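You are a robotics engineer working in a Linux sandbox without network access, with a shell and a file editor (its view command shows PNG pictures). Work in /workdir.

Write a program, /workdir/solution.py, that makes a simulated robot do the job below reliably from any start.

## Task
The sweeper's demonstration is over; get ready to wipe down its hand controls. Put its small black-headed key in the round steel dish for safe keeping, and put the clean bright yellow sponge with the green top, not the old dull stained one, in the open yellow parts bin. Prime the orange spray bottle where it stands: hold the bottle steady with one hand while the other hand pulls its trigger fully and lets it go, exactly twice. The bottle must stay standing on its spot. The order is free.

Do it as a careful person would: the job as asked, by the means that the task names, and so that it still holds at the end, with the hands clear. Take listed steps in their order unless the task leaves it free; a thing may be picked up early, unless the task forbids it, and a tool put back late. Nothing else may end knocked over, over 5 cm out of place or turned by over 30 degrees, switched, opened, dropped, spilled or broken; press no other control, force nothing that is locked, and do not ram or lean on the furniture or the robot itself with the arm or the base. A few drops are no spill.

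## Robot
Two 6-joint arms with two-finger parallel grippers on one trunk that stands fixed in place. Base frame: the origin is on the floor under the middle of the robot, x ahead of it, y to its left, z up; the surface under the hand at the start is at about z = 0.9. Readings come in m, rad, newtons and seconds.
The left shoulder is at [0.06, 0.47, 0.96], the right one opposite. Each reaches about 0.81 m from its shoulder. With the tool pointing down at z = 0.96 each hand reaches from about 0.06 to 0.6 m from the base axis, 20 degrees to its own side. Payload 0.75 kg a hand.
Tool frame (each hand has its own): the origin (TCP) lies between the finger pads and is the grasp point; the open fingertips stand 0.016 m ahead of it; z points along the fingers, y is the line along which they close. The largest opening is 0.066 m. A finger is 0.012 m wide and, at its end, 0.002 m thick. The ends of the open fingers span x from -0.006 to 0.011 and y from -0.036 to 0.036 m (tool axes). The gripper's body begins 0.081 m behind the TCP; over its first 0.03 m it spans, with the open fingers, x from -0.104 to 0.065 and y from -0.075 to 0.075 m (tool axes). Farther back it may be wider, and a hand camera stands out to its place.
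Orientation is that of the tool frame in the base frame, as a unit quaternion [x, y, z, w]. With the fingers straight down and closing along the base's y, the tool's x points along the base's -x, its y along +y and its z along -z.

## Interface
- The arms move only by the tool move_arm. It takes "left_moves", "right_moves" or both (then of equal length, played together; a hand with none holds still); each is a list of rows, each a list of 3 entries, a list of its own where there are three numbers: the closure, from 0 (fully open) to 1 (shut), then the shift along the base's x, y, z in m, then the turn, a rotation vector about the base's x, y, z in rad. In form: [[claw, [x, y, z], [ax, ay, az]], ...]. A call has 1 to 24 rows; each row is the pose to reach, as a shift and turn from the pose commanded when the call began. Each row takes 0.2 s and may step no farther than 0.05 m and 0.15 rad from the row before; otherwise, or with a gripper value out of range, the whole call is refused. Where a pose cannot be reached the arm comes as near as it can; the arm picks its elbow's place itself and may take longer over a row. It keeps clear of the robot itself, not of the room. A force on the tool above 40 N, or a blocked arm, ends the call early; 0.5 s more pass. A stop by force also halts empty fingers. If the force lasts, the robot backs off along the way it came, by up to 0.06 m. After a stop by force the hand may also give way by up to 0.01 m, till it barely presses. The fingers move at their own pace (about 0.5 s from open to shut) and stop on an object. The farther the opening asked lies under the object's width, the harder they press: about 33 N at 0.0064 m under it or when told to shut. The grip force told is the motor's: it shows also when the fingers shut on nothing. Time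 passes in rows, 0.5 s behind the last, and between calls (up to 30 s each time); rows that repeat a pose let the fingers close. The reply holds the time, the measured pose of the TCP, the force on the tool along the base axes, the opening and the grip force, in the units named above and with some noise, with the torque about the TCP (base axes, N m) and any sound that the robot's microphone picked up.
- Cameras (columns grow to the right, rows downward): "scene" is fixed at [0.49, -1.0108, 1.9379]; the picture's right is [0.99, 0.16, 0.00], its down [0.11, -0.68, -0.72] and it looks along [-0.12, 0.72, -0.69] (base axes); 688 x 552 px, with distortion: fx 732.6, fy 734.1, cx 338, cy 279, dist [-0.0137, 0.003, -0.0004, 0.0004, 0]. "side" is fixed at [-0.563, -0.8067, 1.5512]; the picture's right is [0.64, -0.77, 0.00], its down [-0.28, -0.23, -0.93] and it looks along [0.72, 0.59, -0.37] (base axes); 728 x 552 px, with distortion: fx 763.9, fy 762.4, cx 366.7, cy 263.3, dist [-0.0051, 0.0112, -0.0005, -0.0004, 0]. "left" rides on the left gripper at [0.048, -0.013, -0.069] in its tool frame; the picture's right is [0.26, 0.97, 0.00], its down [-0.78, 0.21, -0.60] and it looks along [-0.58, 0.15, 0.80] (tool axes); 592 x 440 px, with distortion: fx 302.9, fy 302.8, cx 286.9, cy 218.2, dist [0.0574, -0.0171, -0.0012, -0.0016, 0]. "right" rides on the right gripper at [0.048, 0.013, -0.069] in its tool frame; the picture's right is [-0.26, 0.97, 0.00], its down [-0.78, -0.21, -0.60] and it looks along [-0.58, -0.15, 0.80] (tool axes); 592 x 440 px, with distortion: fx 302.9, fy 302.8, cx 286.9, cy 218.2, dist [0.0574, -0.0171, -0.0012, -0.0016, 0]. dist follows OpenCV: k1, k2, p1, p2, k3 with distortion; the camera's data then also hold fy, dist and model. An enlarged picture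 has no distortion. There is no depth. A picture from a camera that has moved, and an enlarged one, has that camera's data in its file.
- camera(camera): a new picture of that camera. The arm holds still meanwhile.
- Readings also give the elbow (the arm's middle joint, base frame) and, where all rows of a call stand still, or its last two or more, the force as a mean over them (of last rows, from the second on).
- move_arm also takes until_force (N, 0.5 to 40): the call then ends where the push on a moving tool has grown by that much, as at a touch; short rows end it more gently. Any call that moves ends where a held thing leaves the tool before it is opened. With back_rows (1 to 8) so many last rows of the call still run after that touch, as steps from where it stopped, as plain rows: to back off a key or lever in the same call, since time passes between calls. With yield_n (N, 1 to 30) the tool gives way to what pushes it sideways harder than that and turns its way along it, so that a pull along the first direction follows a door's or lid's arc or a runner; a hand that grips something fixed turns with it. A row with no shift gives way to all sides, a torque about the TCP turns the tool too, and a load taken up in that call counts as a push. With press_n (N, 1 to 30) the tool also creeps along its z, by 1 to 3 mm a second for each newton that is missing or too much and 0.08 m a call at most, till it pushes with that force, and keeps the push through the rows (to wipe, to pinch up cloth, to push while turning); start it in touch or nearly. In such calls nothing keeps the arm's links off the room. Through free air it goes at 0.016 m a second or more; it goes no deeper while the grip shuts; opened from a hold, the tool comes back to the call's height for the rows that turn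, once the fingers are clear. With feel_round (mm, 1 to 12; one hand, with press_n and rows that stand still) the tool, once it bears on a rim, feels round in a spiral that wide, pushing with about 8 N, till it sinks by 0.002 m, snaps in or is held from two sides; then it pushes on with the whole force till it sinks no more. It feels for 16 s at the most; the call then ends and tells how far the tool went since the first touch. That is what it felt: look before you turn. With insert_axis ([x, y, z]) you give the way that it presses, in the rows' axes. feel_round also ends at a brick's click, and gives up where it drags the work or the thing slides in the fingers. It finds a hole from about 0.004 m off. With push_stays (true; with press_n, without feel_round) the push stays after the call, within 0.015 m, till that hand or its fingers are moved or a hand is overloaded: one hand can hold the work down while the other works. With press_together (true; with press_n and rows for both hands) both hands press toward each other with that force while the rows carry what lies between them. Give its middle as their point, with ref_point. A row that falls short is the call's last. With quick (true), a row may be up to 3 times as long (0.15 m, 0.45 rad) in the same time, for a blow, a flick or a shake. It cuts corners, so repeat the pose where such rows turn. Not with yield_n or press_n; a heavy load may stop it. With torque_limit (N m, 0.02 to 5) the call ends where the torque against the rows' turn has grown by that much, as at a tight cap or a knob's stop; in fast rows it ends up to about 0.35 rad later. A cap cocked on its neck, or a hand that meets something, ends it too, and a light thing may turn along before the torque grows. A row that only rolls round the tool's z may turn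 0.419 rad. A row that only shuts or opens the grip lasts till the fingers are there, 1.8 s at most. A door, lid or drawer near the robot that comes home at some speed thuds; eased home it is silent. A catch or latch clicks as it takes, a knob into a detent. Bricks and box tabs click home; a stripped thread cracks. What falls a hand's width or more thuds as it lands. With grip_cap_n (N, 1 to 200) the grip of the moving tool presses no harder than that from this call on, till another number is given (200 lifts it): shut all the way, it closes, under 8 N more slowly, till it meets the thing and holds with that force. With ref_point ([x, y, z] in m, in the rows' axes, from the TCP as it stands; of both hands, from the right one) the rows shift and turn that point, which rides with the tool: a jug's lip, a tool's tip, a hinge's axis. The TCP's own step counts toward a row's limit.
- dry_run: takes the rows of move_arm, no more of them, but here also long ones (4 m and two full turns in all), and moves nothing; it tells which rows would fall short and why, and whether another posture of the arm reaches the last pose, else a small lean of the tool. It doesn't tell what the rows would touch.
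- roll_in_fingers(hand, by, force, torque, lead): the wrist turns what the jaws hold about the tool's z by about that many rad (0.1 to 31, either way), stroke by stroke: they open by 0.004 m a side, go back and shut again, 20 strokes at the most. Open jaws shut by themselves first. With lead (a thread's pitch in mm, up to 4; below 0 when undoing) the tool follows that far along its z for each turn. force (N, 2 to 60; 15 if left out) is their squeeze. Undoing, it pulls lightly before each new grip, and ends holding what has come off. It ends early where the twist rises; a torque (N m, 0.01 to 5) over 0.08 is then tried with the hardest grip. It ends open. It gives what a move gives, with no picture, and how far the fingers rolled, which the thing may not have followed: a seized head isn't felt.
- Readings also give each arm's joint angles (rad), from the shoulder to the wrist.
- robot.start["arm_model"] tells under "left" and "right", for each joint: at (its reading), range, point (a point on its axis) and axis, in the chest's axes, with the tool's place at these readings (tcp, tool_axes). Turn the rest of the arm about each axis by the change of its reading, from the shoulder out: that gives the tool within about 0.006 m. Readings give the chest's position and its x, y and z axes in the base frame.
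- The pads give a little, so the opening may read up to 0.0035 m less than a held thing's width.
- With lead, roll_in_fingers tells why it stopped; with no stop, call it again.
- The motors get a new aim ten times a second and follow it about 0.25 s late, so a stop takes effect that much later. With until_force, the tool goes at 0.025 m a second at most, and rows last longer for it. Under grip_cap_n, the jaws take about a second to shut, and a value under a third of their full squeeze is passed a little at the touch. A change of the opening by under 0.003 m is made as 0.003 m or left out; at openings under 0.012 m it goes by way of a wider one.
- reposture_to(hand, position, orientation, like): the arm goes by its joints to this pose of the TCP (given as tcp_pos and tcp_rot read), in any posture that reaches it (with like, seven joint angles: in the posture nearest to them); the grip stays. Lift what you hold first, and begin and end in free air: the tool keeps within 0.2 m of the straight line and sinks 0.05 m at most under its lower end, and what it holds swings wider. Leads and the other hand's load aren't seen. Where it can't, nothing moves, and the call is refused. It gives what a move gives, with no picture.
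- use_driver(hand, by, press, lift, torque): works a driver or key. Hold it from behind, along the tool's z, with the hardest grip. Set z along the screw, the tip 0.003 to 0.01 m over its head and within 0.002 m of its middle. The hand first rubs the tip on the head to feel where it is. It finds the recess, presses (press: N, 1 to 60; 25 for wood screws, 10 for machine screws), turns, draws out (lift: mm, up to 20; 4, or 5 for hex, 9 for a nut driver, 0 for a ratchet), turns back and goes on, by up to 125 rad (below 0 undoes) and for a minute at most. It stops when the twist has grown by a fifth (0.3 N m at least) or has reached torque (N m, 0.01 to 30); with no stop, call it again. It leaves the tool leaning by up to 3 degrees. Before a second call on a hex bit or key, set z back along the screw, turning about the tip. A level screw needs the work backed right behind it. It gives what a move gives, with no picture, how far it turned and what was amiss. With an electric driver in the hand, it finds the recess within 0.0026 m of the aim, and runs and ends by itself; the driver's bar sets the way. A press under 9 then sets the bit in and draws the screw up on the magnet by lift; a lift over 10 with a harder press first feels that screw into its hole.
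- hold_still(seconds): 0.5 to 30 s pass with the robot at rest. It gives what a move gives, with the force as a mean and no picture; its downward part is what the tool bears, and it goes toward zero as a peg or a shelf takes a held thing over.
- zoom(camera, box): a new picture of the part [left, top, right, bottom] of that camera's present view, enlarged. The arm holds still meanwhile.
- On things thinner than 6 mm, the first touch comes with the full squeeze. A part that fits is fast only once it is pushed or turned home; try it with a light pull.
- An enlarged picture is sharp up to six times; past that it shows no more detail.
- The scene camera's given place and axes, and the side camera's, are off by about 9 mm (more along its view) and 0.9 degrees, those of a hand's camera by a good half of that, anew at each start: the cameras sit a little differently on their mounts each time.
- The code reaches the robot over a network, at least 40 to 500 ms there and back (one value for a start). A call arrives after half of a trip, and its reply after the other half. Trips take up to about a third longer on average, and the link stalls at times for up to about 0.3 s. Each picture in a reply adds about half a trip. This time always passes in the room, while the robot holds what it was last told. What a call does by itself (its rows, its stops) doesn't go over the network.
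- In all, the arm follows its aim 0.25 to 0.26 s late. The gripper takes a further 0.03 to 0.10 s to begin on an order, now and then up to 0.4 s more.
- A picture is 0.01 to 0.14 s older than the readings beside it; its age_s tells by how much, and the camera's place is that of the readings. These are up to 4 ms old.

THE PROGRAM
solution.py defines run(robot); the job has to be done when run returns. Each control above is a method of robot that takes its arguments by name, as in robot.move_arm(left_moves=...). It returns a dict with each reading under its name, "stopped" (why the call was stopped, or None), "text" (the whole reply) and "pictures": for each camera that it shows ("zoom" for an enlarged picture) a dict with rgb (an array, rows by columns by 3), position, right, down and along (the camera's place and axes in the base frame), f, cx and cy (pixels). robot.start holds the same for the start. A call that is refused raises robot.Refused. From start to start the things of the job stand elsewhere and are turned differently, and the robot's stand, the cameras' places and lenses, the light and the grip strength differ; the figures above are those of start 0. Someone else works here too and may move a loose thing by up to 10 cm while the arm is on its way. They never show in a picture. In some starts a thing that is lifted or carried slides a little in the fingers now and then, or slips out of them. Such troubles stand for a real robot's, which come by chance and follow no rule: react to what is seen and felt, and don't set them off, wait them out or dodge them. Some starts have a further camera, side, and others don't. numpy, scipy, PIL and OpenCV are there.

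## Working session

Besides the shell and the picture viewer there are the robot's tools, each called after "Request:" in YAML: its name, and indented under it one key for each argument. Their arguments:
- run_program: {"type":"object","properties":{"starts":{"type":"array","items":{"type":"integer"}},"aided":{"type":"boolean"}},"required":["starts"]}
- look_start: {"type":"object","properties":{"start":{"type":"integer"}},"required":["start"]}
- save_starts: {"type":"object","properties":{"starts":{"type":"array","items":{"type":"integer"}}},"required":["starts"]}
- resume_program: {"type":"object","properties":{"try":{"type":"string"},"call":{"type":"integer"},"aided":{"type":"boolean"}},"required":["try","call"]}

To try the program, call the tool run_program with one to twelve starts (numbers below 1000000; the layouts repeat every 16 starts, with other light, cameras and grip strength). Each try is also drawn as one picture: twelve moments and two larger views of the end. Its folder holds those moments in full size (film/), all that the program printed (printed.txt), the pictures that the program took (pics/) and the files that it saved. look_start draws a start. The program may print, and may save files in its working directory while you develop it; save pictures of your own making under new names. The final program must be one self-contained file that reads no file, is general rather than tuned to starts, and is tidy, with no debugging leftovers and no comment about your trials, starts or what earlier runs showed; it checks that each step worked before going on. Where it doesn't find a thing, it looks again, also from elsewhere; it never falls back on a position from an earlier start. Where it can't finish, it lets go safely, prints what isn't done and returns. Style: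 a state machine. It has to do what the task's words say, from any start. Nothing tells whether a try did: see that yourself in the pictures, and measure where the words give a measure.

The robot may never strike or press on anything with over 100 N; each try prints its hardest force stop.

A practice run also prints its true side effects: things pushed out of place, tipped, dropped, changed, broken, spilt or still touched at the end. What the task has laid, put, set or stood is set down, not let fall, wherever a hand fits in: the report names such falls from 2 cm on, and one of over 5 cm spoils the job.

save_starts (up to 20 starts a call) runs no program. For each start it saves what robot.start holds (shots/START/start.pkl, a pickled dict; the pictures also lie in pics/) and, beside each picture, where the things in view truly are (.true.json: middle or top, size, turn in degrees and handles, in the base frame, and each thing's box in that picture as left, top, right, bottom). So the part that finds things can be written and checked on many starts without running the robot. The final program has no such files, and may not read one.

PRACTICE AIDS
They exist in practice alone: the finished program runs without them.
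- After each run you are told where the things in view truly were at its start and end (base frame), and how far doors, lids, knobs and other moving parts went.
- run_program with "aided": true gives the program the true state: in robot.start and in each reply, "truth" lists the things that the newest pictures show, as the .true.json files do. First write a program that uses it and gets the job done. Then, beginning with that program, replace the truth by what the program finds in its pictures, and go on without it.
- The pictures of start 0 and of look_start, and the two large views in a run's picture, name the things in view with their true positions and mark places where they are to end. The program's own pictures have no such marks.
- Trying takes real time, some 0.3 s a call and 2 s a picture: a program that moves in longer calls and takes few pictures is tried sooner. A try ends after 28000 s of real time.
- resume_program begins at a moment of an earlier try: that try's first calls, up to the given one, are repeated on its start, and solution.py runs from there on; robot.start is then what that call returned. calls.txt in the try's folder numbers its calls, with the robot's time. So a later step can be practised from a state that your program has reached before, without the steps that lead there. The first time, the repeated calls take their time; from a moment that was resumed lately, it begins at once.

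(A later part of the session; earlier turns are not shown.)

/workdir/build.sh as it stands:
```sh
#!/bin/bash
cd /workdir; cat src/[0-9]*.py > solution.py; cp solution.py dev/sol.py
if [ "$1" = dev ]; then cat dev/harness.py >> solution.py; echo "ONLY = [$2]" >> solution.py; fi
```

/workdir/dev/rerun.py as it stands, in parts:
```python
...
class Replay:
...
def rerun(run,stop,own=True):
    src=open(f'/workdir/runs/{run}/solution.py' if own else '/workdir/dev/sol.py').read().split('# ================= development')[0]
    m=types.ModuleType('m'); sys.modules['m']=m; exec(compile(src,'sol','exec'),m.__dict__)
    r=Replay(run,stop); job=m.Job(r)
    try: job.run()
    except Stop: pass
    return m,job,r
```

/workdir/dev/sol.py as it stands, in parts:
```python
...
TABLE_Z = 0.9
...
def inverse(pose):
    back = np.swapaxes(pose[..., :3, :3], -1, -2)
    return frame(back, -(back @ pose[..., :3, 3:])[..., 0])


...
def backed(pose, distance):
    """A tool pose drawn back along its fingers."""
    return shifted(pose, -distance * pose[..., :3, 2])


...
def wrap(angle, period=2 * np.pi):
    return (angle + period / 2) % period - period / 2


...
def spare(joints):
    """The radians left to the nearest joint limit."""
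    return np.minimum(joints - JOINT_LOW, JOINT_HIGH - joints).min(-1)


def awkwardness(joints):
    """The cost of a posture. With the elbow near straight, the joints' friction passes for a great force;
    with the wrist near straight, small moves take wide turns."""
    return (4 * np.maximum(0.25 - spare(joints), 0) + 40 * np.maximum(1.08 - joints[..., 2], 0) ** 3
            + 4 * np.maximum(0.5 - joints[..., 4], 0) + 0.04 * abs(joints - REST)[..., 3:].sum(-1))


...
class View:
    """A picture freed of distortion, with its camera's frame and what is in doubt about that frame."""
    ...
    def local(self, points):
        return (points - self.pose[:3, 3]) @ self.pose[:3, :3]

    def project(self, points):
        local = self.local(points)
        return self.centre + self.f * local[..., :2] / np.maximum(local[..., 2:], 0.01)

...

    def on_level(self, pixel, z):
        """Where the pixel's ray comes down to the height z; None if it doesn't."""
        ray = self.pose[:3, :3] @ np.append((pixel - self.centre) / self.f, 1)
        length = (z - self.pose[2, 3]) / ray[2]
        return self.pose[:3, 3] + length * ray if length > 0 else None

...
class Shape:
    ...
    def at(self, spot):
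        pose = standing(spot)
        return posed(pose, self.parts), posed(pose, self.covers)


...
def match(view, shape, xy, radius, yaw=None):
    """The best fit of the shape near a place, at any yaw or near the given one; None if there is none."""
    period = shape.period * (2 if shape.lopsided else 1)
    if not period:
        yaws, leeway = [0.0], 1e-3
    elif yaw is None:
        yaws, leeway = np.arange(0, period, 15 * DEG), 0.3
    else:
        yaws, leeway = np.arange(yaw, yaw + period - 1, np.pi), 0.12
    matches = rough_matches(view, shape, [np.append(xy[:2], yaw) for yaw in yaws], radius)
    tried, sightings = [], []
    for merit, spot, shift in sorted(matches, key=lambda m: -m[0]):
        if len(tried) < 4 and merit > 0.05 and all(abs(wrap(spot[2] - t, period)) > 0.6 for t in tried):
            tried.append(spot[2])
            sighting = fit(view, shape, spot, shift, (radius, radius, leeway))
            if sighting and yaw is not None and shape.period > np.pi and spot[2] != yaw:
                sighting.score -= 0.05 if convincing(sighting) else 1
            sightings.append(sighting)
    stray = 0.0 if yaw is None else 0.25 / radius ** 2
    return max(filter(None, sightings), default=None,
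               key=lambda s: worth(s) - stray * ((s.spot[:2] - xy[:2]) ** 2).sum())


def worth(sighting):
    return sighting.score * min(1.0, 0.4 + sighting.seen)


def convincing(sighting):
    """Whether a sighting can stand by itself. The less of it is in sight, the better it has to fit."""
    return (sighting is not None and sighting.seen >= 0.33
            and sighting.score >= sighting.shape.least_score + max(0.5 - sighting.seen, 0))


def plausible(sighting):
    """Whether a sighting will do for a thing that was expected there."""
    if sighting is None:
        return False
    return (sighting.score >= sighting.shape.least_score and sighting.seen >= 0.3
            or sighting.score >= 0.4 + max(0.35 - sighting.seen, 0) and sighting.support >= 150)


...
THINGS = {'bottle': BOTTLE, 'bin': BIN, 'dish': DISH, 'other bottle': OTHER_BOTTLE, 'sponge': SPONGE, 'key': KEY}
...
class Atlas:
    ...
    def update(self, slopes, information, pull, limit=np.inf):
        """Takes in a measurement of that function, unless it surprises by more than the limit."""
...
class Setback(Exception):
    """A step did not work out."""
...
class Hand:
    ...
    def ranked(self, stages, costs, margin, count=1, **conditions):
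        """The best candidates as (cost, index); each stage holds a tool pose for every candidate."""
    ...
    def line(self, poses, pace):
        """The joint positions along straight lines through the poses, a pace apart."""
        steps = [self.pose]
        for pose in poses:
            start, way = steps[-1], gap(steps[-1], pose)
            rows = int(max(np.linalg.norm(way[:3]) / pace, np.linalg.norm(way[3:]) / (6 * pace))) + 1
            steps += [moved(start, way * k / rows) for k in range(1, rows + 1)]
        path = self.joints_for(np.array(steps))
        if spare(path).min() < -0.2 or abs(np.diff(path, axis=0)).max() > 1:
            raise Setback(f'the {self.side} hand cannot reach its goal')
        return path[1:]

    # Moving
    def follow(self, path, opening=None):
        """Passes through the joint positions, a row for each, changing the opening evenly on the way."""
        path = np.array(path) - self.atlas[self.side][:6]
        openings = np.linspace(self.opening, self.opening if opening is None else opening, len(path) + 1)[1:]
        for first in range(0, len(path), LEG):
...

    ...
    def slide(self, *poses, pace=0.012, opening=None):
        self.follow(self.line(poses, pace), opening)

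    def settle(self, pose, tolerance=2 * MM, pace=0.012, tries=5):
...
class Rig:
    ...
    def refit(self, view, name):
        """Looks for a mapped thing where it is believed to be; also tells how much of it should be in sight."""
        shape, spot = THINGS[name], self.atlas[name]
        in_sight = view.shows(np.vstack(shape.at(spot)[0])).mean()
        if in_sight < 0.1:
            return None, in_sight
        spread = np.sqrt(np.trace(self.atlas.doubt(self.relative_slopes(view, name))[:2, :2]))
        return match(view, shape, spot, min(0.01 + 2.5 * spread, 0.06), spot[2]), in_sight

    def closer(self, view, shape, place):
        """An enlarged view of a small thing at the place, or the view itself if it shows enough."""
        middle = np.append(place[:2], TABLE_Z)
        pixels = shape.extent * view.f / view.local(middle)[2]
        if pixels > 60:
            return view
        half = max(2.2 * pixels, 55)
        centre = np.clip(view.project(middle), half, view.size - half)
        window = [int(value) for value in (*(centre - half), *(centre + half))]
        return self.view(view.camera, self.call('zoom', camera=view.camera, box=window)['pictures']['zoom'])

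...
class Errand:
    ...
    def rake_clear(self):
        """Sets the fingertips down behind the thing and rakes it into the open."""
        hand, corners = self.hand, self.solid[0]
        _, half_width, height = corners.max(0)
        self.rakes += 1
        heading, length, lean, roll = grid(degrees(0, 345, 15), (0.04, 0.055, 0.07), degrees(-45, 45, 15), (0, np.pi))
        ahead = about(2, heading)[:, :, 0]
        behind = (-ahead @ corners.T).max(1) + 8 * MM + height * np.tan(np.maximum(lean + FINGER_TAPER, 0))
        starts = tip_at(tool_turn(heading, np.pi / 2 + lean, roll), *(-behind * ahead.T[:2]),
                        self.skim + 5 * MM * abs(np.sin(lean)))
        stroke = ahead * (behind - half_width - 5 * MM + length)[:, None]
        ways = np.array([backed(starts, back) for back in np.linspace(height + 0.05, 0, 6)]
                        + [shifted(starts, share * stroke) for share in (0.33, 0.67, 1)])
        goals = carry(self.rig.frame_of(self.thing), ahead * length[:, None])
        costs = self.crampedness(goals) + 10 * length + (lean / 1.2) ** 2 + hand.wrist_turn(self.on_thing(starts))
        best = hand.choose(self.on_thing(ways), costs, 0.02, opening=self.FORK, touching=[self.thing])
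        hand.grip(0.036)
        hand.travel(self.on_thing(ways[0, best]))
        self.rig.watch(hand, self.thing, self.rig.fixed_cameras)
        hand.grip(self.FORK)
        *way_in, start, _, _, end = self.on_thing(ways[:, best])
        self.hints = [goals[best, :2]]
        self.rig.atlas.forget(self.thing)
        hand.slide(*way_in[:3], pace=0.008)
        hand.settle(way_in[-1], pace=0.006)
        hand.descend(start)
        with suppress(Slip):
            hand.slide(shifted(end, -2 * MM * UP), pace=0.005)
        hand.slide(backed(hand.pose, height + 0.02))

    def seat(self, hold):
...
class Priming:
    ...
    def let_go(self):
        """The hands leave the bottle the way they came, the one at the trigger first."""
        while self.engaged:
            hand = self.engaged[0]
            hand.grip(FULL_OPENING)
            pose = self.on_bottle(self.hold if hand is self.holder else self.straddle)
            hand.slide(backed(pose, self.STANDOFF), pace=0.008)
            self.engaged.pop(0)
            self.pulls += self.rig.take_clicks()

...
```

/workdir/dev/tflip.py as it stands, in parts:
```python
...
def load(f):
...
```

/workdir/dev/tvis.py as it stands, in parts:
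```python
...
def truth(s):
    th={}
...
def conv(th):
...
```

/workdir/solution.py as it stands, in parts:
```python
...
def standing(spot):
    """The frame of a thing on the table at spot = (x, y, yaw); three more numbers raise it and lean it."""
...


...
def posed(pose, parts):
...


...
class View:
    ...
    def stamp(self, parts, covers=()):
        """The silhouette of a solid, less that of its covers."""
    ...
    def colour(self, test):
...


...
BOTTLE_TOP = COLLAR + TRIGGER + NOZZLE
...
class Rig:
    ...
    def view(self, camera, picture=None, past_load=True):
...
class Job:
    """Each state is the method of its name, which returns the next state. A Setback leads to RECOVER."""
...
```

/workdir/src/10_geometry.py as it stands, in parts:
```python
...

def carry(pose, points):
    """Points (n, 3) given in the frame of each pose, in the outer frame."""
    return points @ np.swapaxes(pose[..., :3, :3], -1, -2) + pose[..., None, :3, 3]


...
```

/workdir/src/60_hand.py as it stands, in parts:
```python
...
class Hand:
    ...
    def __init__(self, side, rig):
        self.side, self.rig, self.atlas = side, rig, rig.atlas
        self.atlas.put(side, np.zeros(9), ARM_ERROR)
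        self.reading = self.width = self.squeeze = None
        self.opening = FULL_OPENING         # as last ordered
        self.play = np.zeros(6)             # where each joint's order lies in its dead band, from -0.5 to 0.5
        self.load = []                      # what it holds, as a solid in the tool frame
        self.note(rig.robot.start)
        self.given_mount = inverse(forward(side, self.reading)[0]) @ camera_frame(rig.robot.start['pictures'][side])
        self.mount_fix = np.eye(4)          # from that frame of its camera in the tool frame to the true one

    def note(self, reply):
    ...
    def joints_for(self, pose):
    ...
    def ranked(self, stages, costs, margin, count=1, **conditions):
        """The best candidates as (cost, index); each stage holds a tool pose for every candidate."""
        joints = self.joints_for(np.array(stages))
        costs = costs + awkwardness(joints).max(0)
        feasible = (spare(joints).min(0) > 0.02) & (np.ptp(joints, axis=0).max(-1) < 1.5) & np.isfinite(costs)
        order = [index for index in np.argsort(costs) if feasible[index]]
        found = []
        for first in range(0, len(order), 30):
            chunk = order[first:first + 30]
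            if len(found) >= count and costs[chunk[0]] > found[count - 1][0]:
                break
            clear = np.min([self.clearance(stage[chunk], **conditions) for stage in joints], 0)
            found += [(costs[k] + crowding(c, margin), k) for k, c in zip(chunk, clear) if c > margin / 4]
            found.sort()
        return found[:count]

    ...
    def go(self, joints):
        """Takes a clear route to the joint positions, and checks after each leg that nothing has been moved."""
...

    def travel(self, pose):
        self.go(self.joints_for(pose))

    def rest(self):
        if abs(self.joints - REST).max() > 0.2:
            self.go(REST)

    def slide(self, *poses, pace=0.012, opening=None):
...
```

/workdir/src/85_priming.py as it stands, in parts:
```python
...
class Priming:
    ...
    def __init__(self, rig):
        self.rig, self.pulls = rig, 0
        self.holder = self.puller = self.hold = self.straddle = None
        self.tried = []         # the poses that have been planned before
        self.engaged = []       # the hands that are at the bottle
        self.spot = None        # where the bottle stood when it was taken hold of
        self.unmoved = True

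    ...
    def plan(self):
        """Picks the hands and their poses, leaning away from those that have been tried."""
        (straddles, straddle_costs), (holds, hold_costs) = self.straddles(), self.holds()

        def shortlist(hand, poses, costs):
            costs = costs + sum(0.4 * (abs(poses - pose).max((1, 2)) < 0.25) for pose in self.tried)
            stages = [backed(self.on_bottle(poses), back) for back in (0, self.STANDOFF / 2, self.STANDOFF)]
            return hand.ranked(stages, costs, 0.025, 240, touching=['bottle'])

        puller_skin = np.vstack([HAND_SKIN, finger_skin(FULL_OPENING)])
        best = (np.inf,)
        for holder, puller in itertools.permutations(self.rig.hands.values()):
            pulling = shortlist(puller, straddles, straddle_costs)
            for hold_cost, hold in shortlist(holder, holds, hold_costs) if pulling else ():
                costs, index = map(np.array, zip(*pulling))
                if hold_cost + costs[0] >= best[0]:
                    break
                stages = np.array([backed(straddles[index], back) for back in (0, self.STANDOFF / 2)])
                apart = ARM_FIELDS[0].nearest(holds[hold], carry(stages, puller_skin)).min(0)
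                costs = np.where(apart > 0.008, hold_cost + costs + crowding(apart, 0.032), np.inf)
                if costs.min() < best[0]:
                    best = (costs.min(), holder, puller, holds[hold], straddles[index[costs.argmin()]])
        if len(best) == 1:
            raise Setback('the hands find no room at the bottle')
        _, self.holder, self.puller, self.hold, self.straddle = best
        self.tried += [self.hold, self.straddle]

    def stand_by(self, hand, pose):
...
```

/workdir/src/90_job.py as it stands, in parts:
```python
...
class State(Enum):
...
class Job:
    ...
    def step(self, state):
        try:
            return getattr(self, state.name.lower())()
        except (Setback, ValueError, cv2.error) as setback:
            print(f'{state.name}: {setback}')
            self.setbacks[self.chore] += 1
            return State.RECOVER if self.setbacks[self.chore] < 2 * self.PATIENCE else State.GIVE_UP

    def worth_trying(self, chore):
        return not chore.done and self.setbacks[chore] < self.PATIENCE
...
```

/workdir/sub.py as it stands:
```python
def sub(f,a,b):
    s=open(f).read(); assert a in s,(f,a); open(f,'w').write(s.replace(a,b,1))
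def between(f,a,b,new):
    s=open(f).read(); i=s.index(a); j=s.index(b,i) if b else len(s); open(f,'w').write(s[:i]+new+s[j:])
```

```bash
cd /workdir && cat > dev/flipdata.py <<'EOF'
import sys,types,pickle,glob,numpy as np
from rerun import Replay,Stop
def collect(run):
    src=open(f'/workdir/runs/{run}/solution.py').read().split('# ================= development')[0]
    m=types.ModuleType('m'); sys.modules['m']=m; exec(compile(src,'sol','exec'),m.__dict__)
    r=Replay(run,10**6); out=[]; F,M=m.fit,m.match; cur=[]
    def fit(view,shape,*a):
        g=F(view,shape,*a)
        if g: cur.append((g.spot.copy(),g.score,g.seen,g.support,g.shape))
        return g
    def match(view,shape,xy,radius,yaw=None):
        cur.clear(); g=M(view,shape,xy,radius,yaw)
        if shape in (m.BOTTLE,m.KEY) and cur:
            rows=[]
            for spot,sc,se,su,_ in cur:
                top=m.BOTTLE_TOP[2:] if shape is m.BOTTLE else m.KEY_BLADE
                P=m.standing(spot); rest=m.BOTTLE_BODY+m.COLLAR+list(m.SPRAY_HEAD) if shape is m.BOTTLE else [m.KEY_HEAD]
                patch=view.stamp(m.posed(P,top),m.posed(P,rest))>view.blocked
                rows.append((spot,sc,se,su,int(patch.sum()),float(view.colour(shape.colour)[patch].sum())))
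            out.append(dict(run=run,n=r.n,cam=view.camera,name='bottle' if shape is m.BOTTLE else 'key',yaw=yaw,rows=rows))
        return g
    m.fit,m.match=fit,match
    job=m.Job(r)
    try: job.run()
    except (Stop,AssertionError,IndexError) as e: print(run,'ended',r.n,repr(e)[:60])
    pickle.dump(out,open(f'/tmp/flip_{run}.pkl','wb')); print(run,r.n,len(out),flush=True)
for run in sys.argv[1:]: collect(run)
EOF
cd dev && (OMP_NUM_THREADS=1 timeout 560 python3 flipdata.py $(cd ../runs; ls -d 034_* 033_start53) > /tmp/f1.txt 2>&1 & OMP_NUM_THREADS=1 timeout 560 python3 flipdata.py $(cd ../runs; ls -d 035_start3 032_*) > /tmp/f2.txt 2>&1; wait); grep -v "^[A-Z_]*:\|job is" /tmp/f1.txt /tmp/f2.txt | cut -c1-120
```

```text
/tmp/f1.txt:033_start53 ended 19 AssertionError((19, 'move_arm', 'zoom', 'left'))
/tmp/f1.txt:033_start53 19 14
/tmp/f1.txt:034_start48 176 68
/tmp/f1.txt:034_start49 175 69
/tmp/f1.txt:034_start51 164 63
/tmp/f1.txt:034_start52 187 78
/tmp/f1.txt:034_start54 194 82
/tmp/f1.txt:034_start55 178 75
/tmp/f1.txt:034_start57 180 68
/tmp/f1.txt:034_start58 172 79
/tmp/f1.txt:034_start60 171 66
/tmp/f1.txt:034_start61 200 100
/tmp/f1.txt:034_start62 181 73
/tmp/f1.txt:034_start63 215 95
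/tmp/f2.txt:032_start32 ended 146 AssertionError((146, 'camera', 'move_arm', None))
/tmp/f2.txt:032_start32 146 69
/tmp/f2.txt:032_start33 ended 145 AssertionError((145, 'camera', 'move_arm', None))
/tmp/f2.txt:032_start33 145 73
/tmp/f2.txt:032_start34 ended 66 AssertionError((66, 'camera', 'move_arm', None))
/tmp/f2.txt:032_start34 66 36
/tmp/f2.txt:032_start35 ended 40 AssertionError((40, 'camera', 'camera', 'side'))
/tmp/f2.txt:032_start35 40 43
/tmp/f2.txt:032_start36 ended 74 AssertionError((74, 'move_arm', 'camera', 'right'))
/tmp/f2.txt:032_start36 74 34
/tmp/f2.txt:032_start38 ended 83 AssertionError((83, 'camera', 'move_arm', None))
/tmp/f2.txt:032_start38 83 53
/tmp/f2.txt:032_start39 ended 23 AssertionError((23, 'camera', 'move_arm', None))
/tmp/f2.txt:032_start39 23 15
/tmp/f2.txt:032_start40 ended 41 AssertionError((41, 'camera', 'move_arm', None))
/tmp/f2.txt:032_start40 41 34
/tmp/f2.txt:032_start41 ended 40 AssertionError((40, 'move_arm', 'camera', 'scene'))
/tmp/f2.txt:032_start41 40 17
/tmp/f2.txt:032_start42 ended 13 AssertionError((13, 'move_arm', 'camera', 'left'))
/tmp/f2.txt:032_start42 13 6
/tmp/f2.txt:032_start43 ended 90 AssertionError((90, 'camera', 'move_arm', None))
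/tmp/f2.txt:032_start43 90 40
/tmp/f2.txt:032_start44 ended 90 AssertionError((90, 'camera', 'move_arm', None))
/tmp/f2.txt:032_start44 90 42
/tmp/f2.txt:035_start3 ended 46 AssertionError((46, 'camera', 'move_arm', None))
/tmp/f2.txt:035_start3 46 35
```

```bash
cd /workdir/dev && cat > flipan.py <<'EOF'
import pickle,glob,numpy as np
from tvis import truth
W=lambda a:abs((a+np.pi)%(2*np.pi)-np.pi)
D=[]
for f in glob.glob('/tmp/flip_*.pkl'):
    for e in pickle.load(open(f,'rb')):
        if e['name']!='bottle': continue
        T=truth(int(e['run'].split('start')[1])%16)['bottle']
        near=[r for r in e['rows'] if np.linalg.norm(r[0][:2]-T[:2])<0.05]
        good=[r for r in near if W(r[0][2]-T[2])<0.6]; bad=[r for r in near if W(r[0][2]-T[2])>2.5]
        if good and bad: D.append((e,max(good,key=lambda r:r[1]),max(bad,key=lambda r:r[1])))
print(len(D))
worth=lambda r:r[1]*min(1,.4+r[2]); conv=lambda r:r[2]>=.33 and r[1]>=.6+max(.5-r[2],0)
d=np.array([worth(g)-worth(b) for e,g,b in D if conv(b)]); print(len(d),np.histogram(d,[-1,-.15,-.1,-.05,0,.03,.05,.1,.15,.2,1])[0])
d=np.array([(g[3]-b[3])/max(g[3],b[3]) for e,g,b in D if conv(b)]); print(np.histogram(d,[-1,-.15,-.1,-.05,0,.03,.05,.1,.15,.2,1])[0])
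for e,g,b in D:
    if conv(b) and worth(b)>worth(g)-0.0: print(e['run'],e['n'],e['cam'],e['yaw'] is None,'true %.2f %.2f %.0f top %d/%.0f'%g[1:],' flipped %.2f %.2f %.0f top %d/%.0f'%b[1:])
EOF
python3 flipan.py
```

```text
994
779 [  0   1   2  57  41  55 110 140 243 130]
[  0   0   1  85  44   2  35 204 290 118]
034_start61 31 left False true 0.73 0.59 235 top 0/0  flipped 0.73 0.62 235 top 0/0
034_start61 69 left False true 0.77 0.57 245 top 0/0  flipped 0.77 0.61 245 top 0/0
034_start51 29 scene False true 0.96 0.83 338 top 241/172  flipped 0.98 0.62 258 top 0/0
034_start51 38 scene False true 0.95 0.81 328 top 241/173  flipped 0.97 0.60 248 top 0/0
034_start63 13 scene False true 0.79 1.00 320 top 0/0  flipped 0.80 0.95 334 top 54/0
034_start63 18 scene False true 0.78 1.00 316 top 0/0  flipped 0.81 0.95 325 top 58/0
034_start63 22 scene False true 0.80 1.00 325 top 0/0  flipped 0.82 0.95 328 top 56/0
034_start63 27 scene False true 0.78 1.00 319 top 0/0  flipped 0.80 0.95 333 top 53/0
034_start63 39 scene False true 0.81 1.00 329 top 0/0  flipped 0.82 0.95 333 top 57/0
034_start63 42 scene False true 0.81 1.00 329 top 0/0  flipped 0.83 0.95 333 top 57/0
034_start63 51 scene False true 0.80 1.00 326 top 0/0  flipped 0.81 0.95 333 top 54/0
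034_start63 55 scene False true 0.79 1.00 322 top 0/0  flipped 0.80 0.95 333 top 53/0
034_start63 64 scene False true 0.79 1.00 322 top 0/0  flipped 0.79 0.95 328 top 55/0
034_start63 74 scene False true 0.81 1.00 330 top 0/0  flipped 0.83 0.95 333 top 56/0
034_start63 78 scene False true 0.79 1.00 322 top 0/0  flipped 0.80 0.95 333 top 55/0
034_start63 80 scene False true 0.78 1.00 319 top 0/0  flipped 0.79 0.95 328 top 55/0
034_start63 86 scene False true 0.79 1.00 326 top 0/0  flipped 0.79 0.95 328 top 54/0
034_start63 91 scene False true 0.78 1.00 322 top 0/0  flipped 0.78 0.95 323 top 55/0
034_start63 104 scene False true 0.78 1.00 322 top 0/0  flipped 0.78 0.95 323 top 56/0
034_start63 106 scene False true 0.78 1.00 322 top 0/0  flipped 0.78 0.95 323 top 56/0
034_start63 122 scene False true 0.79 1.00 322 top 0/0  flipped 0.79 0.95 328 top 56/0
034_start63 124 scene False true 0.79 1.00 322 top 0/0  flipped 0.79 0.95 328 top 54/0
034_start63 126 scene False true 0.79 1.00 322 top 0/0  flipped 0.79 0.95 328 top 54/0
034_start63 132 scene False true 0.81 1.00 333 top 0/0  flipped 0.82 0.95 332 top 57/0
034_start63 135 scene False true 0.79 1.00 322 top 0/0  flipped 0.79 0.95 328 top 56/0
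034_start63 137 scene False true 0.79 1.00 326 top 0/0  flipped 0.79 0.95 328 top 54/0
034_start63 139 scene False true 0.78 1.00 322 top 0/0  flipped 0.80 0.95 333 top 54/0
034_start63 142 scene False true 0.79 1.00 322 top 0/0  flipped 0.79 0.95 328 top 56/0
034_start63 149 scene False true 0.80 1.00 326 top 0/0  flipped 0.80 0.95 333 top 54/0
034_start63 153 scene False true 0.80 1.00 326 top 0/0  flipped 0.80 0.95 333 top 55/0
034_start63 155 scene False true 0.80 1.00 326 top 0/0  flipped 0.82 0.95 337 top 56/0
034_start63 157 scene False true 0.82 0.92 311 top 0/0  flipped 0.82 0.86 310 top 0/0
032_start40 28 scene False true 0.94 0.98 408 top 276/272  flipped 0.96 0.82 340 top 0/0
032_start40 32 scene False true 0.94 0.98 408 top 293/287  flipped 0.97 0.80 336 top 0/0
035_start3 0 side False true 0.86 0.95 218 top 76/71  flipped 0.90 0.76 190 top 6/0
035_start3 13 left False true 0.89 0.36 270 top 0/0  flipped 0.90 0.36 275 top 0/0
035_start3 18 side False true 0.82 0.66 146 top 0/0  flipped 0.87 0.64 155 top 0/0
035_start3 24 scene False true 0.92 1.00 340 top 213/138  flipped 0.95 0.81 296 top 0/0
035_start3 30 scene False true 0.92 1.00 345 top 214/141  flipped 0.95 0.83 298 top 19/0
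035_start3 32 scene False true 0.91 0.88 297 top 217/148  flipped 0.93 0.71 250 top 47/0
035_start3 41 scene False true 0.88 0.97 317 top 211/142  flipped 0.91 0.77 264 top 5/0
034_start60 62 right False true 0.68 0.30 390 top 0/0  flipped 0.68 0.46 390 top 0/0
033_start53 0 scene True true 0.89 1.00 343 top 262/231  flipped 0.89 0.88 295 top 189/0
034_start48 11 left False true 0.73 0.40 175 top 0/0  flipped 0.73 0.42 175 top 0/0
034_start48 16 left False true 0.79 0.96 314 top 0/0  flipped 0.81 0.93 310 top 0/0
034_start48 43 left False true 0.72 0.40 180 top 0/0  flipped 0.72 0.43 180 top 0/0
034_start48 53 right False true 0.93 0.33 370 top 0/0  flipped 0.93 0.34 370 top 0/0
034_start62 13 left False true 0.86 0.46 385 top 0/0  flipped 0.86 0.53 385 top 0/0
034_start54 20 left False true 0.67 0.57 320 top 174/174  flipped 0.66 0.62 320 top 0/0
034_start54 120 right False true 0.94 0.56 310 top 0/0  flipped 0.92 0.62 324 top 82/0
032_start38 15 left False true 0.95 0.46 505 top 0/0  flipped 0.89 0.52 505 top 252/0
032_start38 58 side False true 0.97 0.60 272 top 0/0  flipped 0.99 0.60 276 top 0/0
032_start38 61 side False true 0.99 0.58 267 top 0/0  flipped 0.99 0.60 276 top 0/0
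032_start33 137 scene False true 0.73 0.89 237 top 59/50  flipped 0.74 0.86 237 top 245/0
032_start36 17 side False true 0.95 0.95 308 top 144/97  flipped 0.97 0.75 250 top 9/0
032_start36 22 side False true 0.93 0.78 246 top 143/95  flipped 0.96 0.58 194 top 0/0
032_start36 32 side False true 0.87 0.91 271 top 145/96  flipped 0.89 0.71 216 top 0/0
032_start44 34 side False true 0.96 0.97 505 top 346/257  flipped 0.97 0.78 418 top 96/0
032_start44 83 right False true 0.63 0.50 165 top 0/0  flipped 0.63 0.52 165 top 0/0
032_start35 31 scene False true 0.97 1.00 353 top 211/163  flipped 0.98 0.80 288 top 0/0
```

```bash
cd /workdir && python3 - <<'EOF'
from sub import *
f='src/30_vision.py'
s=open(f).read()
a=s.index("    tried, sightings = [], []\n"); b=s.index("def worth(sighting):")
s=s[:a]+'''    tried, ranked = [], []
    for merit, spot, shift in sorted(matches, key=lambda m: -m[0]):
        if len(tried) < 4 and merit > 0.05 and all(abs(wrap(spot[2] - t, period)) > 0.6 for t in tried):
            tried.append(spot[2])
            sighting = fit(view, shape, spot, shift, (radius, radius, leeway))
            turned_about = yaw is not None and shape.period > np.pi and spot[2] != yaw
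            if convincing(sighting) if turned_about else sighting:
                stray = 0.0 if yaw is None else 0.25 * ((sighting.spot[:2] - xy[:2]) ** 2).sum() / radius ** 2
                ranked.append((worth(sighting) + 0.2 * facing(view, sighting) - 0.12 * turned_about - stray, sighting))
    return max(ranked, key=lambda entry: entry[0])[1] if ranked else None


def facing(view, sighting):
    """How well those parts show their colour that would be elsewhere if the thing faced the other way."""
    shape = sighting.shape
    if shape.period <= np.pi:
        return 0.0
    parts, covers = shape.at(sighting.spot)
    patch = view.stamp(parts, covers + shape.at(sighting.spot + np.pi * np.eye(6)[2])[0]) > view.blocked
    return view.colour(shape.colour)[patch].sum() / (patch.sum() + 30)


'''+s[b:]
open(f,'w').write(s)
sub(f,'''    def on_level(self, pixel, z):''','''    def span(self, shape, place):
        """About how many pixels the shape measures when it stands at the place."""
        return shape.extent * self.f / np.linalg.norm(self.local(np.append(place[:2], TABLE_Z + shape.middle)))

    def on_level(self, pixel, z):''')
f='src/70_rig.py'
sub(f,"        if in_sight < 0.1:\n","        if in_sight < 0.1 or view.span(shape, spot) < 35:\n")
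sub(f,'''        middle = np.append(place[:2], TABLE_Z)
        pixels = shape.extent * view.f / view.local(middle)[2]
        if pixels > 60:
            return view
        half = max(2.2 * pixels, 55)
        centre = np.clip(view.project(middle), half, view.size - half)
''','''        pixels = view.span(shape, place)
        if pixels > 60:
            return view
        half = max(2.2 * pixels, 55)
        centre = np.clip(view.project(np.append(place[:2], TABLE_Z)), half, view.size - half)
''')
f='src/60_hand.py'
sub(f,'''        """The joint positions along straight lines through the poses, a pace apart."""''','''        """The joint positions along straight lines through the poses, a pace apart, and which can be come to."""''')
sub(f,'''        if spare(path).min() < -0.2 or abs(np.diff(path, axis=0)).max() > 1:
            raise Setback(f'the {self.side} hand cannot reach its goal')
        return path[1:]
''','''        return path[1:], np.logical_and.accumulate((spare(path[1:]) > -0.2) & (abs(np.diff(path, axis=0)).max(1) < 1))
''')
sub(f,'''        self.follow(self.line(poses, pace), opening)
''','''        path, in_reach = self.line(poses, pace)
        if not in_reach.all():
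            raise Setback(f'the {self.side} hand cannot reach its goal')
        self.follow(path, opening)

    def retreat(self, distance):
        """Draws the hand back along its fingers, as far as the joints allow."""
        path, in_reach = self.line([backed(self.pose, distance)], 0.008)
        self.follow(path[in_reach])
''')
sub('src/80_errands.py',"        hand.slide(backed(hand.pose, height + 0.02))\n","        hand.retreat(height + 0.02)\n")
sub('src/85_priming.py','''            hand.slide(backed(pose, self.STANDOFF), pace=0.008)
''','''            hand.retreat(self.STANDOFF - np.clip((inverse(hand.pose) @ pose)[2, 3], 0, self.STANDOFF))
''')
EOF
./build.sh dev; cat > dev/flip2.py <<'EOF'
"""replays with the try's own program; each bottle/key match is also done by the new code with a right and a wrong prior"""
import sys,types,pickle,numpy as np
from rerun import Replay,Stop
import sol
from tvis import truth
W=lambda a:abs((a+np.pi)%(2*np.pi)-np.pi)
def collect(run):
    src=open(f'/workdir/runs/{run}/solution.py').read().split('# ================= development')[0]
    m=types.ModuleType('m'); sys.modules['m']=m; exec(compile(src,'sol','exec'),m.__dict__)
    r=Replay(run,10**6); M=m.match; T=truth(int(run.split('start')[1])%16); res=[]
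    def match(view,shape,xy,radius,yaw=None):
        g=M(view,shape,xy,radius,yaw)
        name={m.BOTTLE:'bottle',m.KEY:'key'}.get(shape)
        if name and g and m.plausible(g) and np.linalg.norm(g.spot[:2]-T[name][:2])<0.04:
            v=sol.View.__new__(sol.View); v.__dict__.update(view.__dict__); v.colours={}; sh=sol.THINGS[name]
            if v.span(sh,xy)>=35:
                y=g.spot[2] if W(g.spot[2]-T[name][2])<1.5 else g.spot[2]+np.pi
                a=[sol.match(v,sh,xy,radius,yy) for yy in ((None,) if yaw is None else (y,y+np.pi))]
                res.append((name,yaw is None,[x is not None and W(x.spot[2]-T[name][2])<1.5 for x in a],r.n,view.camera,a[0] and round(a[0].score,2)))
        return g
    m.match=match; job=m.Job(r)
    import io,contextlib
    with contextlib.redirect_stdout(io.StringIO()):
        try: job.run()
        except (Stop,AssertionError,IndexError): pass
    for name in ('bottle','key'):
        R=[x for x in res if x[0]==name]; P=[x for x in R if not x[1]]
        print(run,name,'free %d/%d'%(sum(x[2][0] for x in R if x[1]),len(R)-len(P)),'kept %d/%d'%(sum(x[2][0] for x in P),len(P)),'mended %d'%sum(x[2][1] for x in P),[x[3:] for x in R if not x[2][0]],end=' | ')
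    print(flush=True)
for run in sys.argv[1:]: collect(run)
EOF
cd dev && (OMP_NUM_THREADS=1 timeout 570 python3 flip2.py $(cd ../runs; ls -d 034_*) > /tmp/f1.txt 2>&1 & OMP_NUM_THREADS=1 timeout 570 python3 flip2.py $(cd ../runs; ls -d 033_* 035_start3 032_* 039_*) > /tmp/f2.txt 2>&1; wait); cat /tmp/f1.txt /tmp/f2.txt | cut -c1-220
```

```text
034_start48 bottle free 1/1 kept 54/54 mended 36 [] | 034_start48 key free 1/1 kept 3/3 mended 3 [] | 
034_start49 bottle free 1/1 kept 52/52 mended 45 [] | 034_start49 key free 2/2 kept 3/3 mended 3 [] | 
034_start51 bottle free 1/1 kept 48/48 mended 34 [] | 034_start51 key free 1/1 kept 3/3 mended 3 [] | 
034_start52 bottle free 1/1 kept 57/57 mended 43 [] | 034_start52 key free 1/1 kept 2/2 mended 2 [] | 
034_start54 bottle free 1/1 kept 58/58 mended 42 [] | 034_start54 key free 1/1 kept 2/2 mended 2 [] | 
034_start55 bottle free 1/1 kept 57/57 mended 43 [] | 034_start55 key free 1/1 kept 3/3 mended 3 [] | 
034_start57 bottle free 1/1 kept 58/58 mended 44 [] | 034_start57 key free 1/1 kept 3/3 mended 3 [] | 
034_start58 bottle free 1/1 kept 60/60 mended 44 [] | 034_start58 key free 1/1 kept 3/3 mended 3 [] | 
034_start60 bottle free 1/1 kept 54/54 mended 40 [] | 034_start60 key free 1/1 kept 3/3 mended 3 [] | 
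034_start61 bottle free 1/1 kept 63/63 mended 3 [] | 034_start61 key free 1/1 kept 2/2 mended 2 [] | 
034_start62 bottle free 1/1 kept 57/57 mended 44 [] | 034_start62 key free 2/2 kept 3/3 mended 3 [] | 
034_start63 bottle free 1/1 kept 65/65 mended 7 [] | 034_start63 key free 4/4 kept 5/5 mended 5 [] | 
032_start32 bottle free 1/1 kept 48/48 mended 40 [] | 032_start32 key free 2/2 kept 3/3 mended 3 [] | 
032_start33 bottle free 1/1 kept 49/49 mended 41 [] | 032_start33 key free 1/1 kept 4/4 mended 4 [] | 
032_start34 bottle free 1/1 kept 16/16 mended 14 [] | 032_start34 key free 2/2 kept 6/6 mended 6 [] | 
032_start35 bottle free 1/1 kept 13/13 mended 12 [] | 032_start35 key free 2/2 kept 1/1 mended 1 [] | 
032_start36 bottle free 1/1 kept 23/23 mended 17 [] | 032_start36 key free 1/1 kept 3/3 mended 3 [] | 
032_start38 bottle free 1/1 kept 25/25 mended 15 [] | 032_start38 key free 1/1 kept 4/4 mended 4 [] | 
032_start39 bottle free 1/1 kept 6/6 mended 5 [] | 032_start39 key free 1/1 kept 2/2 mended 2 [] | 
032_start40 bottle free 1/1 kept 9/9 mended 9 [] | 032_start40 key free 1/1 kept 3/3 mended 3 [] | 
032_start41 bottle free 1/1 kept 9/9 mended 8 [] | 032_start41 key free 1/1 kept 3/3 mended 3 [] | 
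032_start42 bottle free 1/1 kept 4/4 mended 4 [] | 032_start42 key free 0/0 kept 0/0 mended 0 [] | 
032_start43 bottle free 1/1 kept 24/24 mended 23 [] | 032_start43 key free 1/1 kept 3/3 mended 3 [] | 
032_start44 bottle free 1/1 kept 29/29 mended 26 [] | 032_start44 key free 1/1 kept 3/3 mended 3 [] | 
033_start45 bottle free 1/1 kept 50/50 mended 42 [] | 033_start45 key free 1/1 kept 3/3 mended 3 [] | 
033_start46 bottle free 1/1 kept 40/40 mended 34 [] | 033_start46 key free 1/1 kept 3/3 mended 3 [] | 
033_start50 bottle free 1/1 kept 23/23 mended 22 [] | 033_start50 key free 2/2 kept 3/3 mended 3 [] | 
033_start51 bottle free 1/1 kept 90/90 mended 86 [] | 033_start51 key free 1/1 kept 3/3 mended 3 [] | 
033_start53 bottle free 1/1 kept 4/4 mended 3 [] | 033_start53 key free 0/0 kept 0/0 mended 0 [] | 
033_start56 bottle free 1/1 kept 47/47 mended 35 [] | 033_start56 key free 1/1 kept 3/3 mended 3 [] | 
033_start59 bottle free 1/1 kept 48/48 mended 40 [] | 033_start59 key free 1/1 kept 3/3 mended 3 [] | 
033_start60 bottle free 1/1 kept 18/18 mended 18 [] | 033_start60 key free 1/1 kept 3/3 mended 3 [] | 
035_start3 bottle free 1/1 kept 15/15 mended 7 [] | 035_start3 key free 1/1 kept 3/3 mended 3 [] | 
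039_start70 bottle free 1/1 kept 13/13 mended 13 [] | 039_start70 key free 1/1 kept 4/4 mended 4 [] | 
```

```bash
cd /workdir && python3 - <<'EOF'
from sub import *
f='src/30_vision.py'
sub(f,"    return view.colour(shape.colour)[patch].sum() / (patch.sum() + 30)\n","    return (view.colour(shape.colour)[patch] - 0.3).sum() / (patch.sum() + 30)\n")
sub(f,"0.2 * facing(view, sighting)","0.25 * facing(view, sighting)")
sub('dev/flip2.py',"'mended %d'%sum(x[2][1] for x in P),","'mended %d'%sum(x[2][1] for x in P),[x[3:5] for x in P if x[2][1] and x[4] in ('left','right')][:9] if name=='bottle' else '',")
EOF
./build.sh dev; cd dev && (OMP_NUM_THREADS=1 timeout 570 python3 flip2.py $(cd ../runs; ls -d 034_*) > /tmp/f1.txt 2>&1 & OMP_NUM_THREADS=1 timeout 570 python3 flip2.py $(cd ../runs; ls -d 033_* 035_start3 032_start3[268] 032_start4[04] 039_*) > /tmp/f2.txt 2>&1; wait); cat /tmp/f1.txt /tmp/f2.txt | sed "s/'//g; s/, /,/g; s/0.._start.. key/key/" | cut -c1-220
```

```text
034_start48 bottle free 1/1 kept 54/54 mended 36 [(96,left),(105,right)] [] | key free 1/1 kept 3/3 mended 3  [] | 
034_start49 bottle free 1/1 kept 52/52 mended 45 [(20,left),(100,left),(107,right),(117,right),(128,right),(131,right),(132,right),(142,right),(144,right)] [] | key free 2/2 kept 3/3 mended 3  [] | 
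034_start51 bottle free 1/1 kept 48/48 mended 33 [(97,left),(102,right),(118,right),(154,right)] [] | key free 1/1 kept 3/3 mended 3  [] | 
034_start52 bottle free 1/1 kept 57/57 mended 44 [(115,left),(120,right),(136,left),(138,left),(177,left)] [] | key free 1/1 kept 2/2 mended 2  [] | 
034_start54 bottle free 1/1 kept 58/58 mended 42 [(20,left),(126,left),(131,right)] [] | key free 1/1 kept 2/2 mended 2  [] | 
034_start55 bottle free 1/1 kept 57/57 mended 43 [(18,left),(55,right),(94,right),(102,left),(109,right)] [] | key free 1/1 kept 3/3 mended 3  [] | 
034_start57 bottle free 1/1 kept 58/58 mended 44 [(105,left),(114,right),(130,left),(170,left)] [] | key free 1/1 kept 3/3 mended 3  [] | 
034_start58 bottle free 1/1 kept 60/60 mended 43 [(4,left),(19,left),(99,left),(108,right),(128,right)] [] | key free 1/1 kept 3/3 mended 3  [] | 
034_start60 bottle free 1/1 kept 54/54 mended 40 [(51,right),(90,right),(98,left),(107,right)] [] | key free 1/1 kept 3/3 mended 3  [] | 
034_start61 bottle free 1/1 kept 63/63 mended 5 [(43,left),(79,right),(125,left),(134,right)] [] | key free 1/1 kept 2/2 mended 2  [] | 
034_start62 bottle free 1/1 kept 57/57 mended 45 [(18,left),(23,left),(104,left),(111,right),(121,left),(133,left),(137,left),(157,left)] [] | key free 2/2 kept 3/3 mended 3  [] | 
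034_start63 bottle free 1/1 kept 65/65 mended 7 [(19,left),(40,left),(75,left),(133,left),(140,right),(158,left),(205,left)] [] | key free 4/4 kept 5/5 mended 5  [] | 
032_start32 bottle free 1/1 kept 48/48 mended 40 [(104,left),(113,right)] [] | key free 2/2 kept 3/3 mended 3  [] | 
032_start36 bottle free 1/1 kept 23/23 mended 17 [] [] | key free 1/1 kept 3/3 mended 3  [] | 
032_start38 bottle free 1/1 kept 25/25 mended 14 [] [] | key free 1/1 kept 4/4 mended 4  [] | 
032_start40 bottle free 1/1 kept 9/9 mended 9 [(21,left),(25,left)] [] | key free 1/1 kept 3/3 mended 3  [] | 
032_start44 bottle free 1/1 kept 29/29 mended 27 [] [] | key free 1/1 kept 3/3 mended 3  [] | 
033_start45 bottle free 1/1 kept 50/50 mended 41 [(18,left),(102,right),(112,left),(121,right)] [] | key free 1/1 kept 3/3 mended 3  [] | 
033_start46 bottle free 1/1 kept 40/40 mended 35 [(94,left),(101,right),(111,left),(122,left),(124,left),(125,left)] [] | key free 1/1 kept 3/3 mended 3  [] | 
033_start50 bottle free 1/1 kept 23/23 mended 22 [(23,left)] [] | key free 2/2 kept 3/3 mended 3  [] | 
033_start51 bottle free 1/1 kept 90/90 mended 84 [(25,left),(108,right),(141,right),(171,right),(201,right),(229,right)] [] | key free 1/1 kept 3/3 mended 3  [] | 
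033_start53 bottle free 1/1 kept 4/4 mended 3 [] [] | key free 0/0 kept 0/0 mended 0  [] | 
033_start56 bottle free 1/1 kept 47/47 mended 35 [(97,left),(106,right)] [] | key free 1/1 kept 3/3 mended 3  [] | 
033_start59 bottle free 1/1 kept 48/48 mended 41 [(4,left),(122,left),(129,right)] [] | key free 1/1 kept 3/3 mended 3  [] | 
033_start60 bottle free 1/1 kept 18/18 mended 18 [(56,right)] [] | key free 1/1 kept 3/3 mended 3  [] | 
035_start3 bottle free 1/1 kept 15/15 mended 7 [(21,left)] [] | 035_start3 key free 1/1 kept 3/3 mended 3  [] | 
039_start70 bottle free 1/1 kept 13/13 mended 13 [] [] | key free 1/1 kept 4/4 mended 4  [] | 
```

```bash
cd /workdir && python3 - <<'EOF'
from sub import *
f='src/60_hand.py'
sub(f,'''        self.note(rig.robot.start)
''','''        self.goals, self.shunned = [], []   # the pose that it set out for, if any; those that ended in a setback
        self.note(rig.robot.start)
''')
sub(f,'''        joints = self.joints_for(np.array(stages))
        costs = costs + awkwardness(joints).max(0)
''','''        stages = np.array(stages)
        joints = self.joints_for(stages)
        costs = costs + awkwardness(joints).max(0) + sum(0.4 * alike(stages, pose).any(0) for pose in self.shunned)
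''')
sub(f,'''    def travel(self, pose):
        self.go(self.joints_for(pose))

    def rest(self):
''','''    def travel(self, pose):
        self.goals = [pose]
        self.go(self.joints_for(pose))

    def rest(self):
        self.goals = []
''')
sub('src/10_geometry.py','''def carry(pose, points):''','''def alike(poses, pose):
    """Which of the poses lie within about 15 degrees and 6 cm of the one."""
    return abs((poses - pose) * [1, 1, 1, 4]).max((-1, -2)) < 0.25


def carry(pose, points):''')
f='src/85_priming.py'
sub(f,"        self.tried = []         # the poses that have been planned before\n","")
sub(f,'"""Picks the hands and their poses, leaning away from those that have been tried."""','"""Picks the hands and their poses."""')
sub(f,"            costs = costs + sum(0.4 * (abs(poses - pose).max((1, 2)) < 0.25) for pose in self.tried)\n","")
sub(f,"        self.tried += [self.hold, self.straddle]\n","")
sub('src/90_job.py','''            self.setbacks[self.chore] += 1
            return State.RECOVER if''','''            self.setbacks[self.chore] += 1
            for hand in self.rig.hands.values():
                hand.shunned += hand.goals
            return State.RECOVER if''')
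EOF
./build.sh dev; awk 'length>120{print FILENAME": "FNR": "$0}' src/[0-9]*.py; cd dev && timeout 300 python3 tplan.py 6 11
```

```text
6 1.9/1.2 c12 e1.58 DRAG [-70.   0.] 0.1/0.0 c28 e1.58 0.3/0.2 c23 e1.02 | 0.4/0.3 c21 e1.80 1.6/0.7 c13 e1.54 | pull r az -96 dip 6 cam d; hold az 180 dip -0 z 138 cam d apart 23 e1.37 1.52 w0.71 1.10 7.7s
11 0.2/0.1 c25 e1.37 0.2/0.0 c19 e1.34 | 2.0/0.2 c9 e0.88 2.8/1.3 c10 e1.09 | pull l az 120 dip -6 cam u; hold az -60 dip -0 z 174 cam d apart 16 e1.06 0.73 w1.78 0.29 5.4s
```

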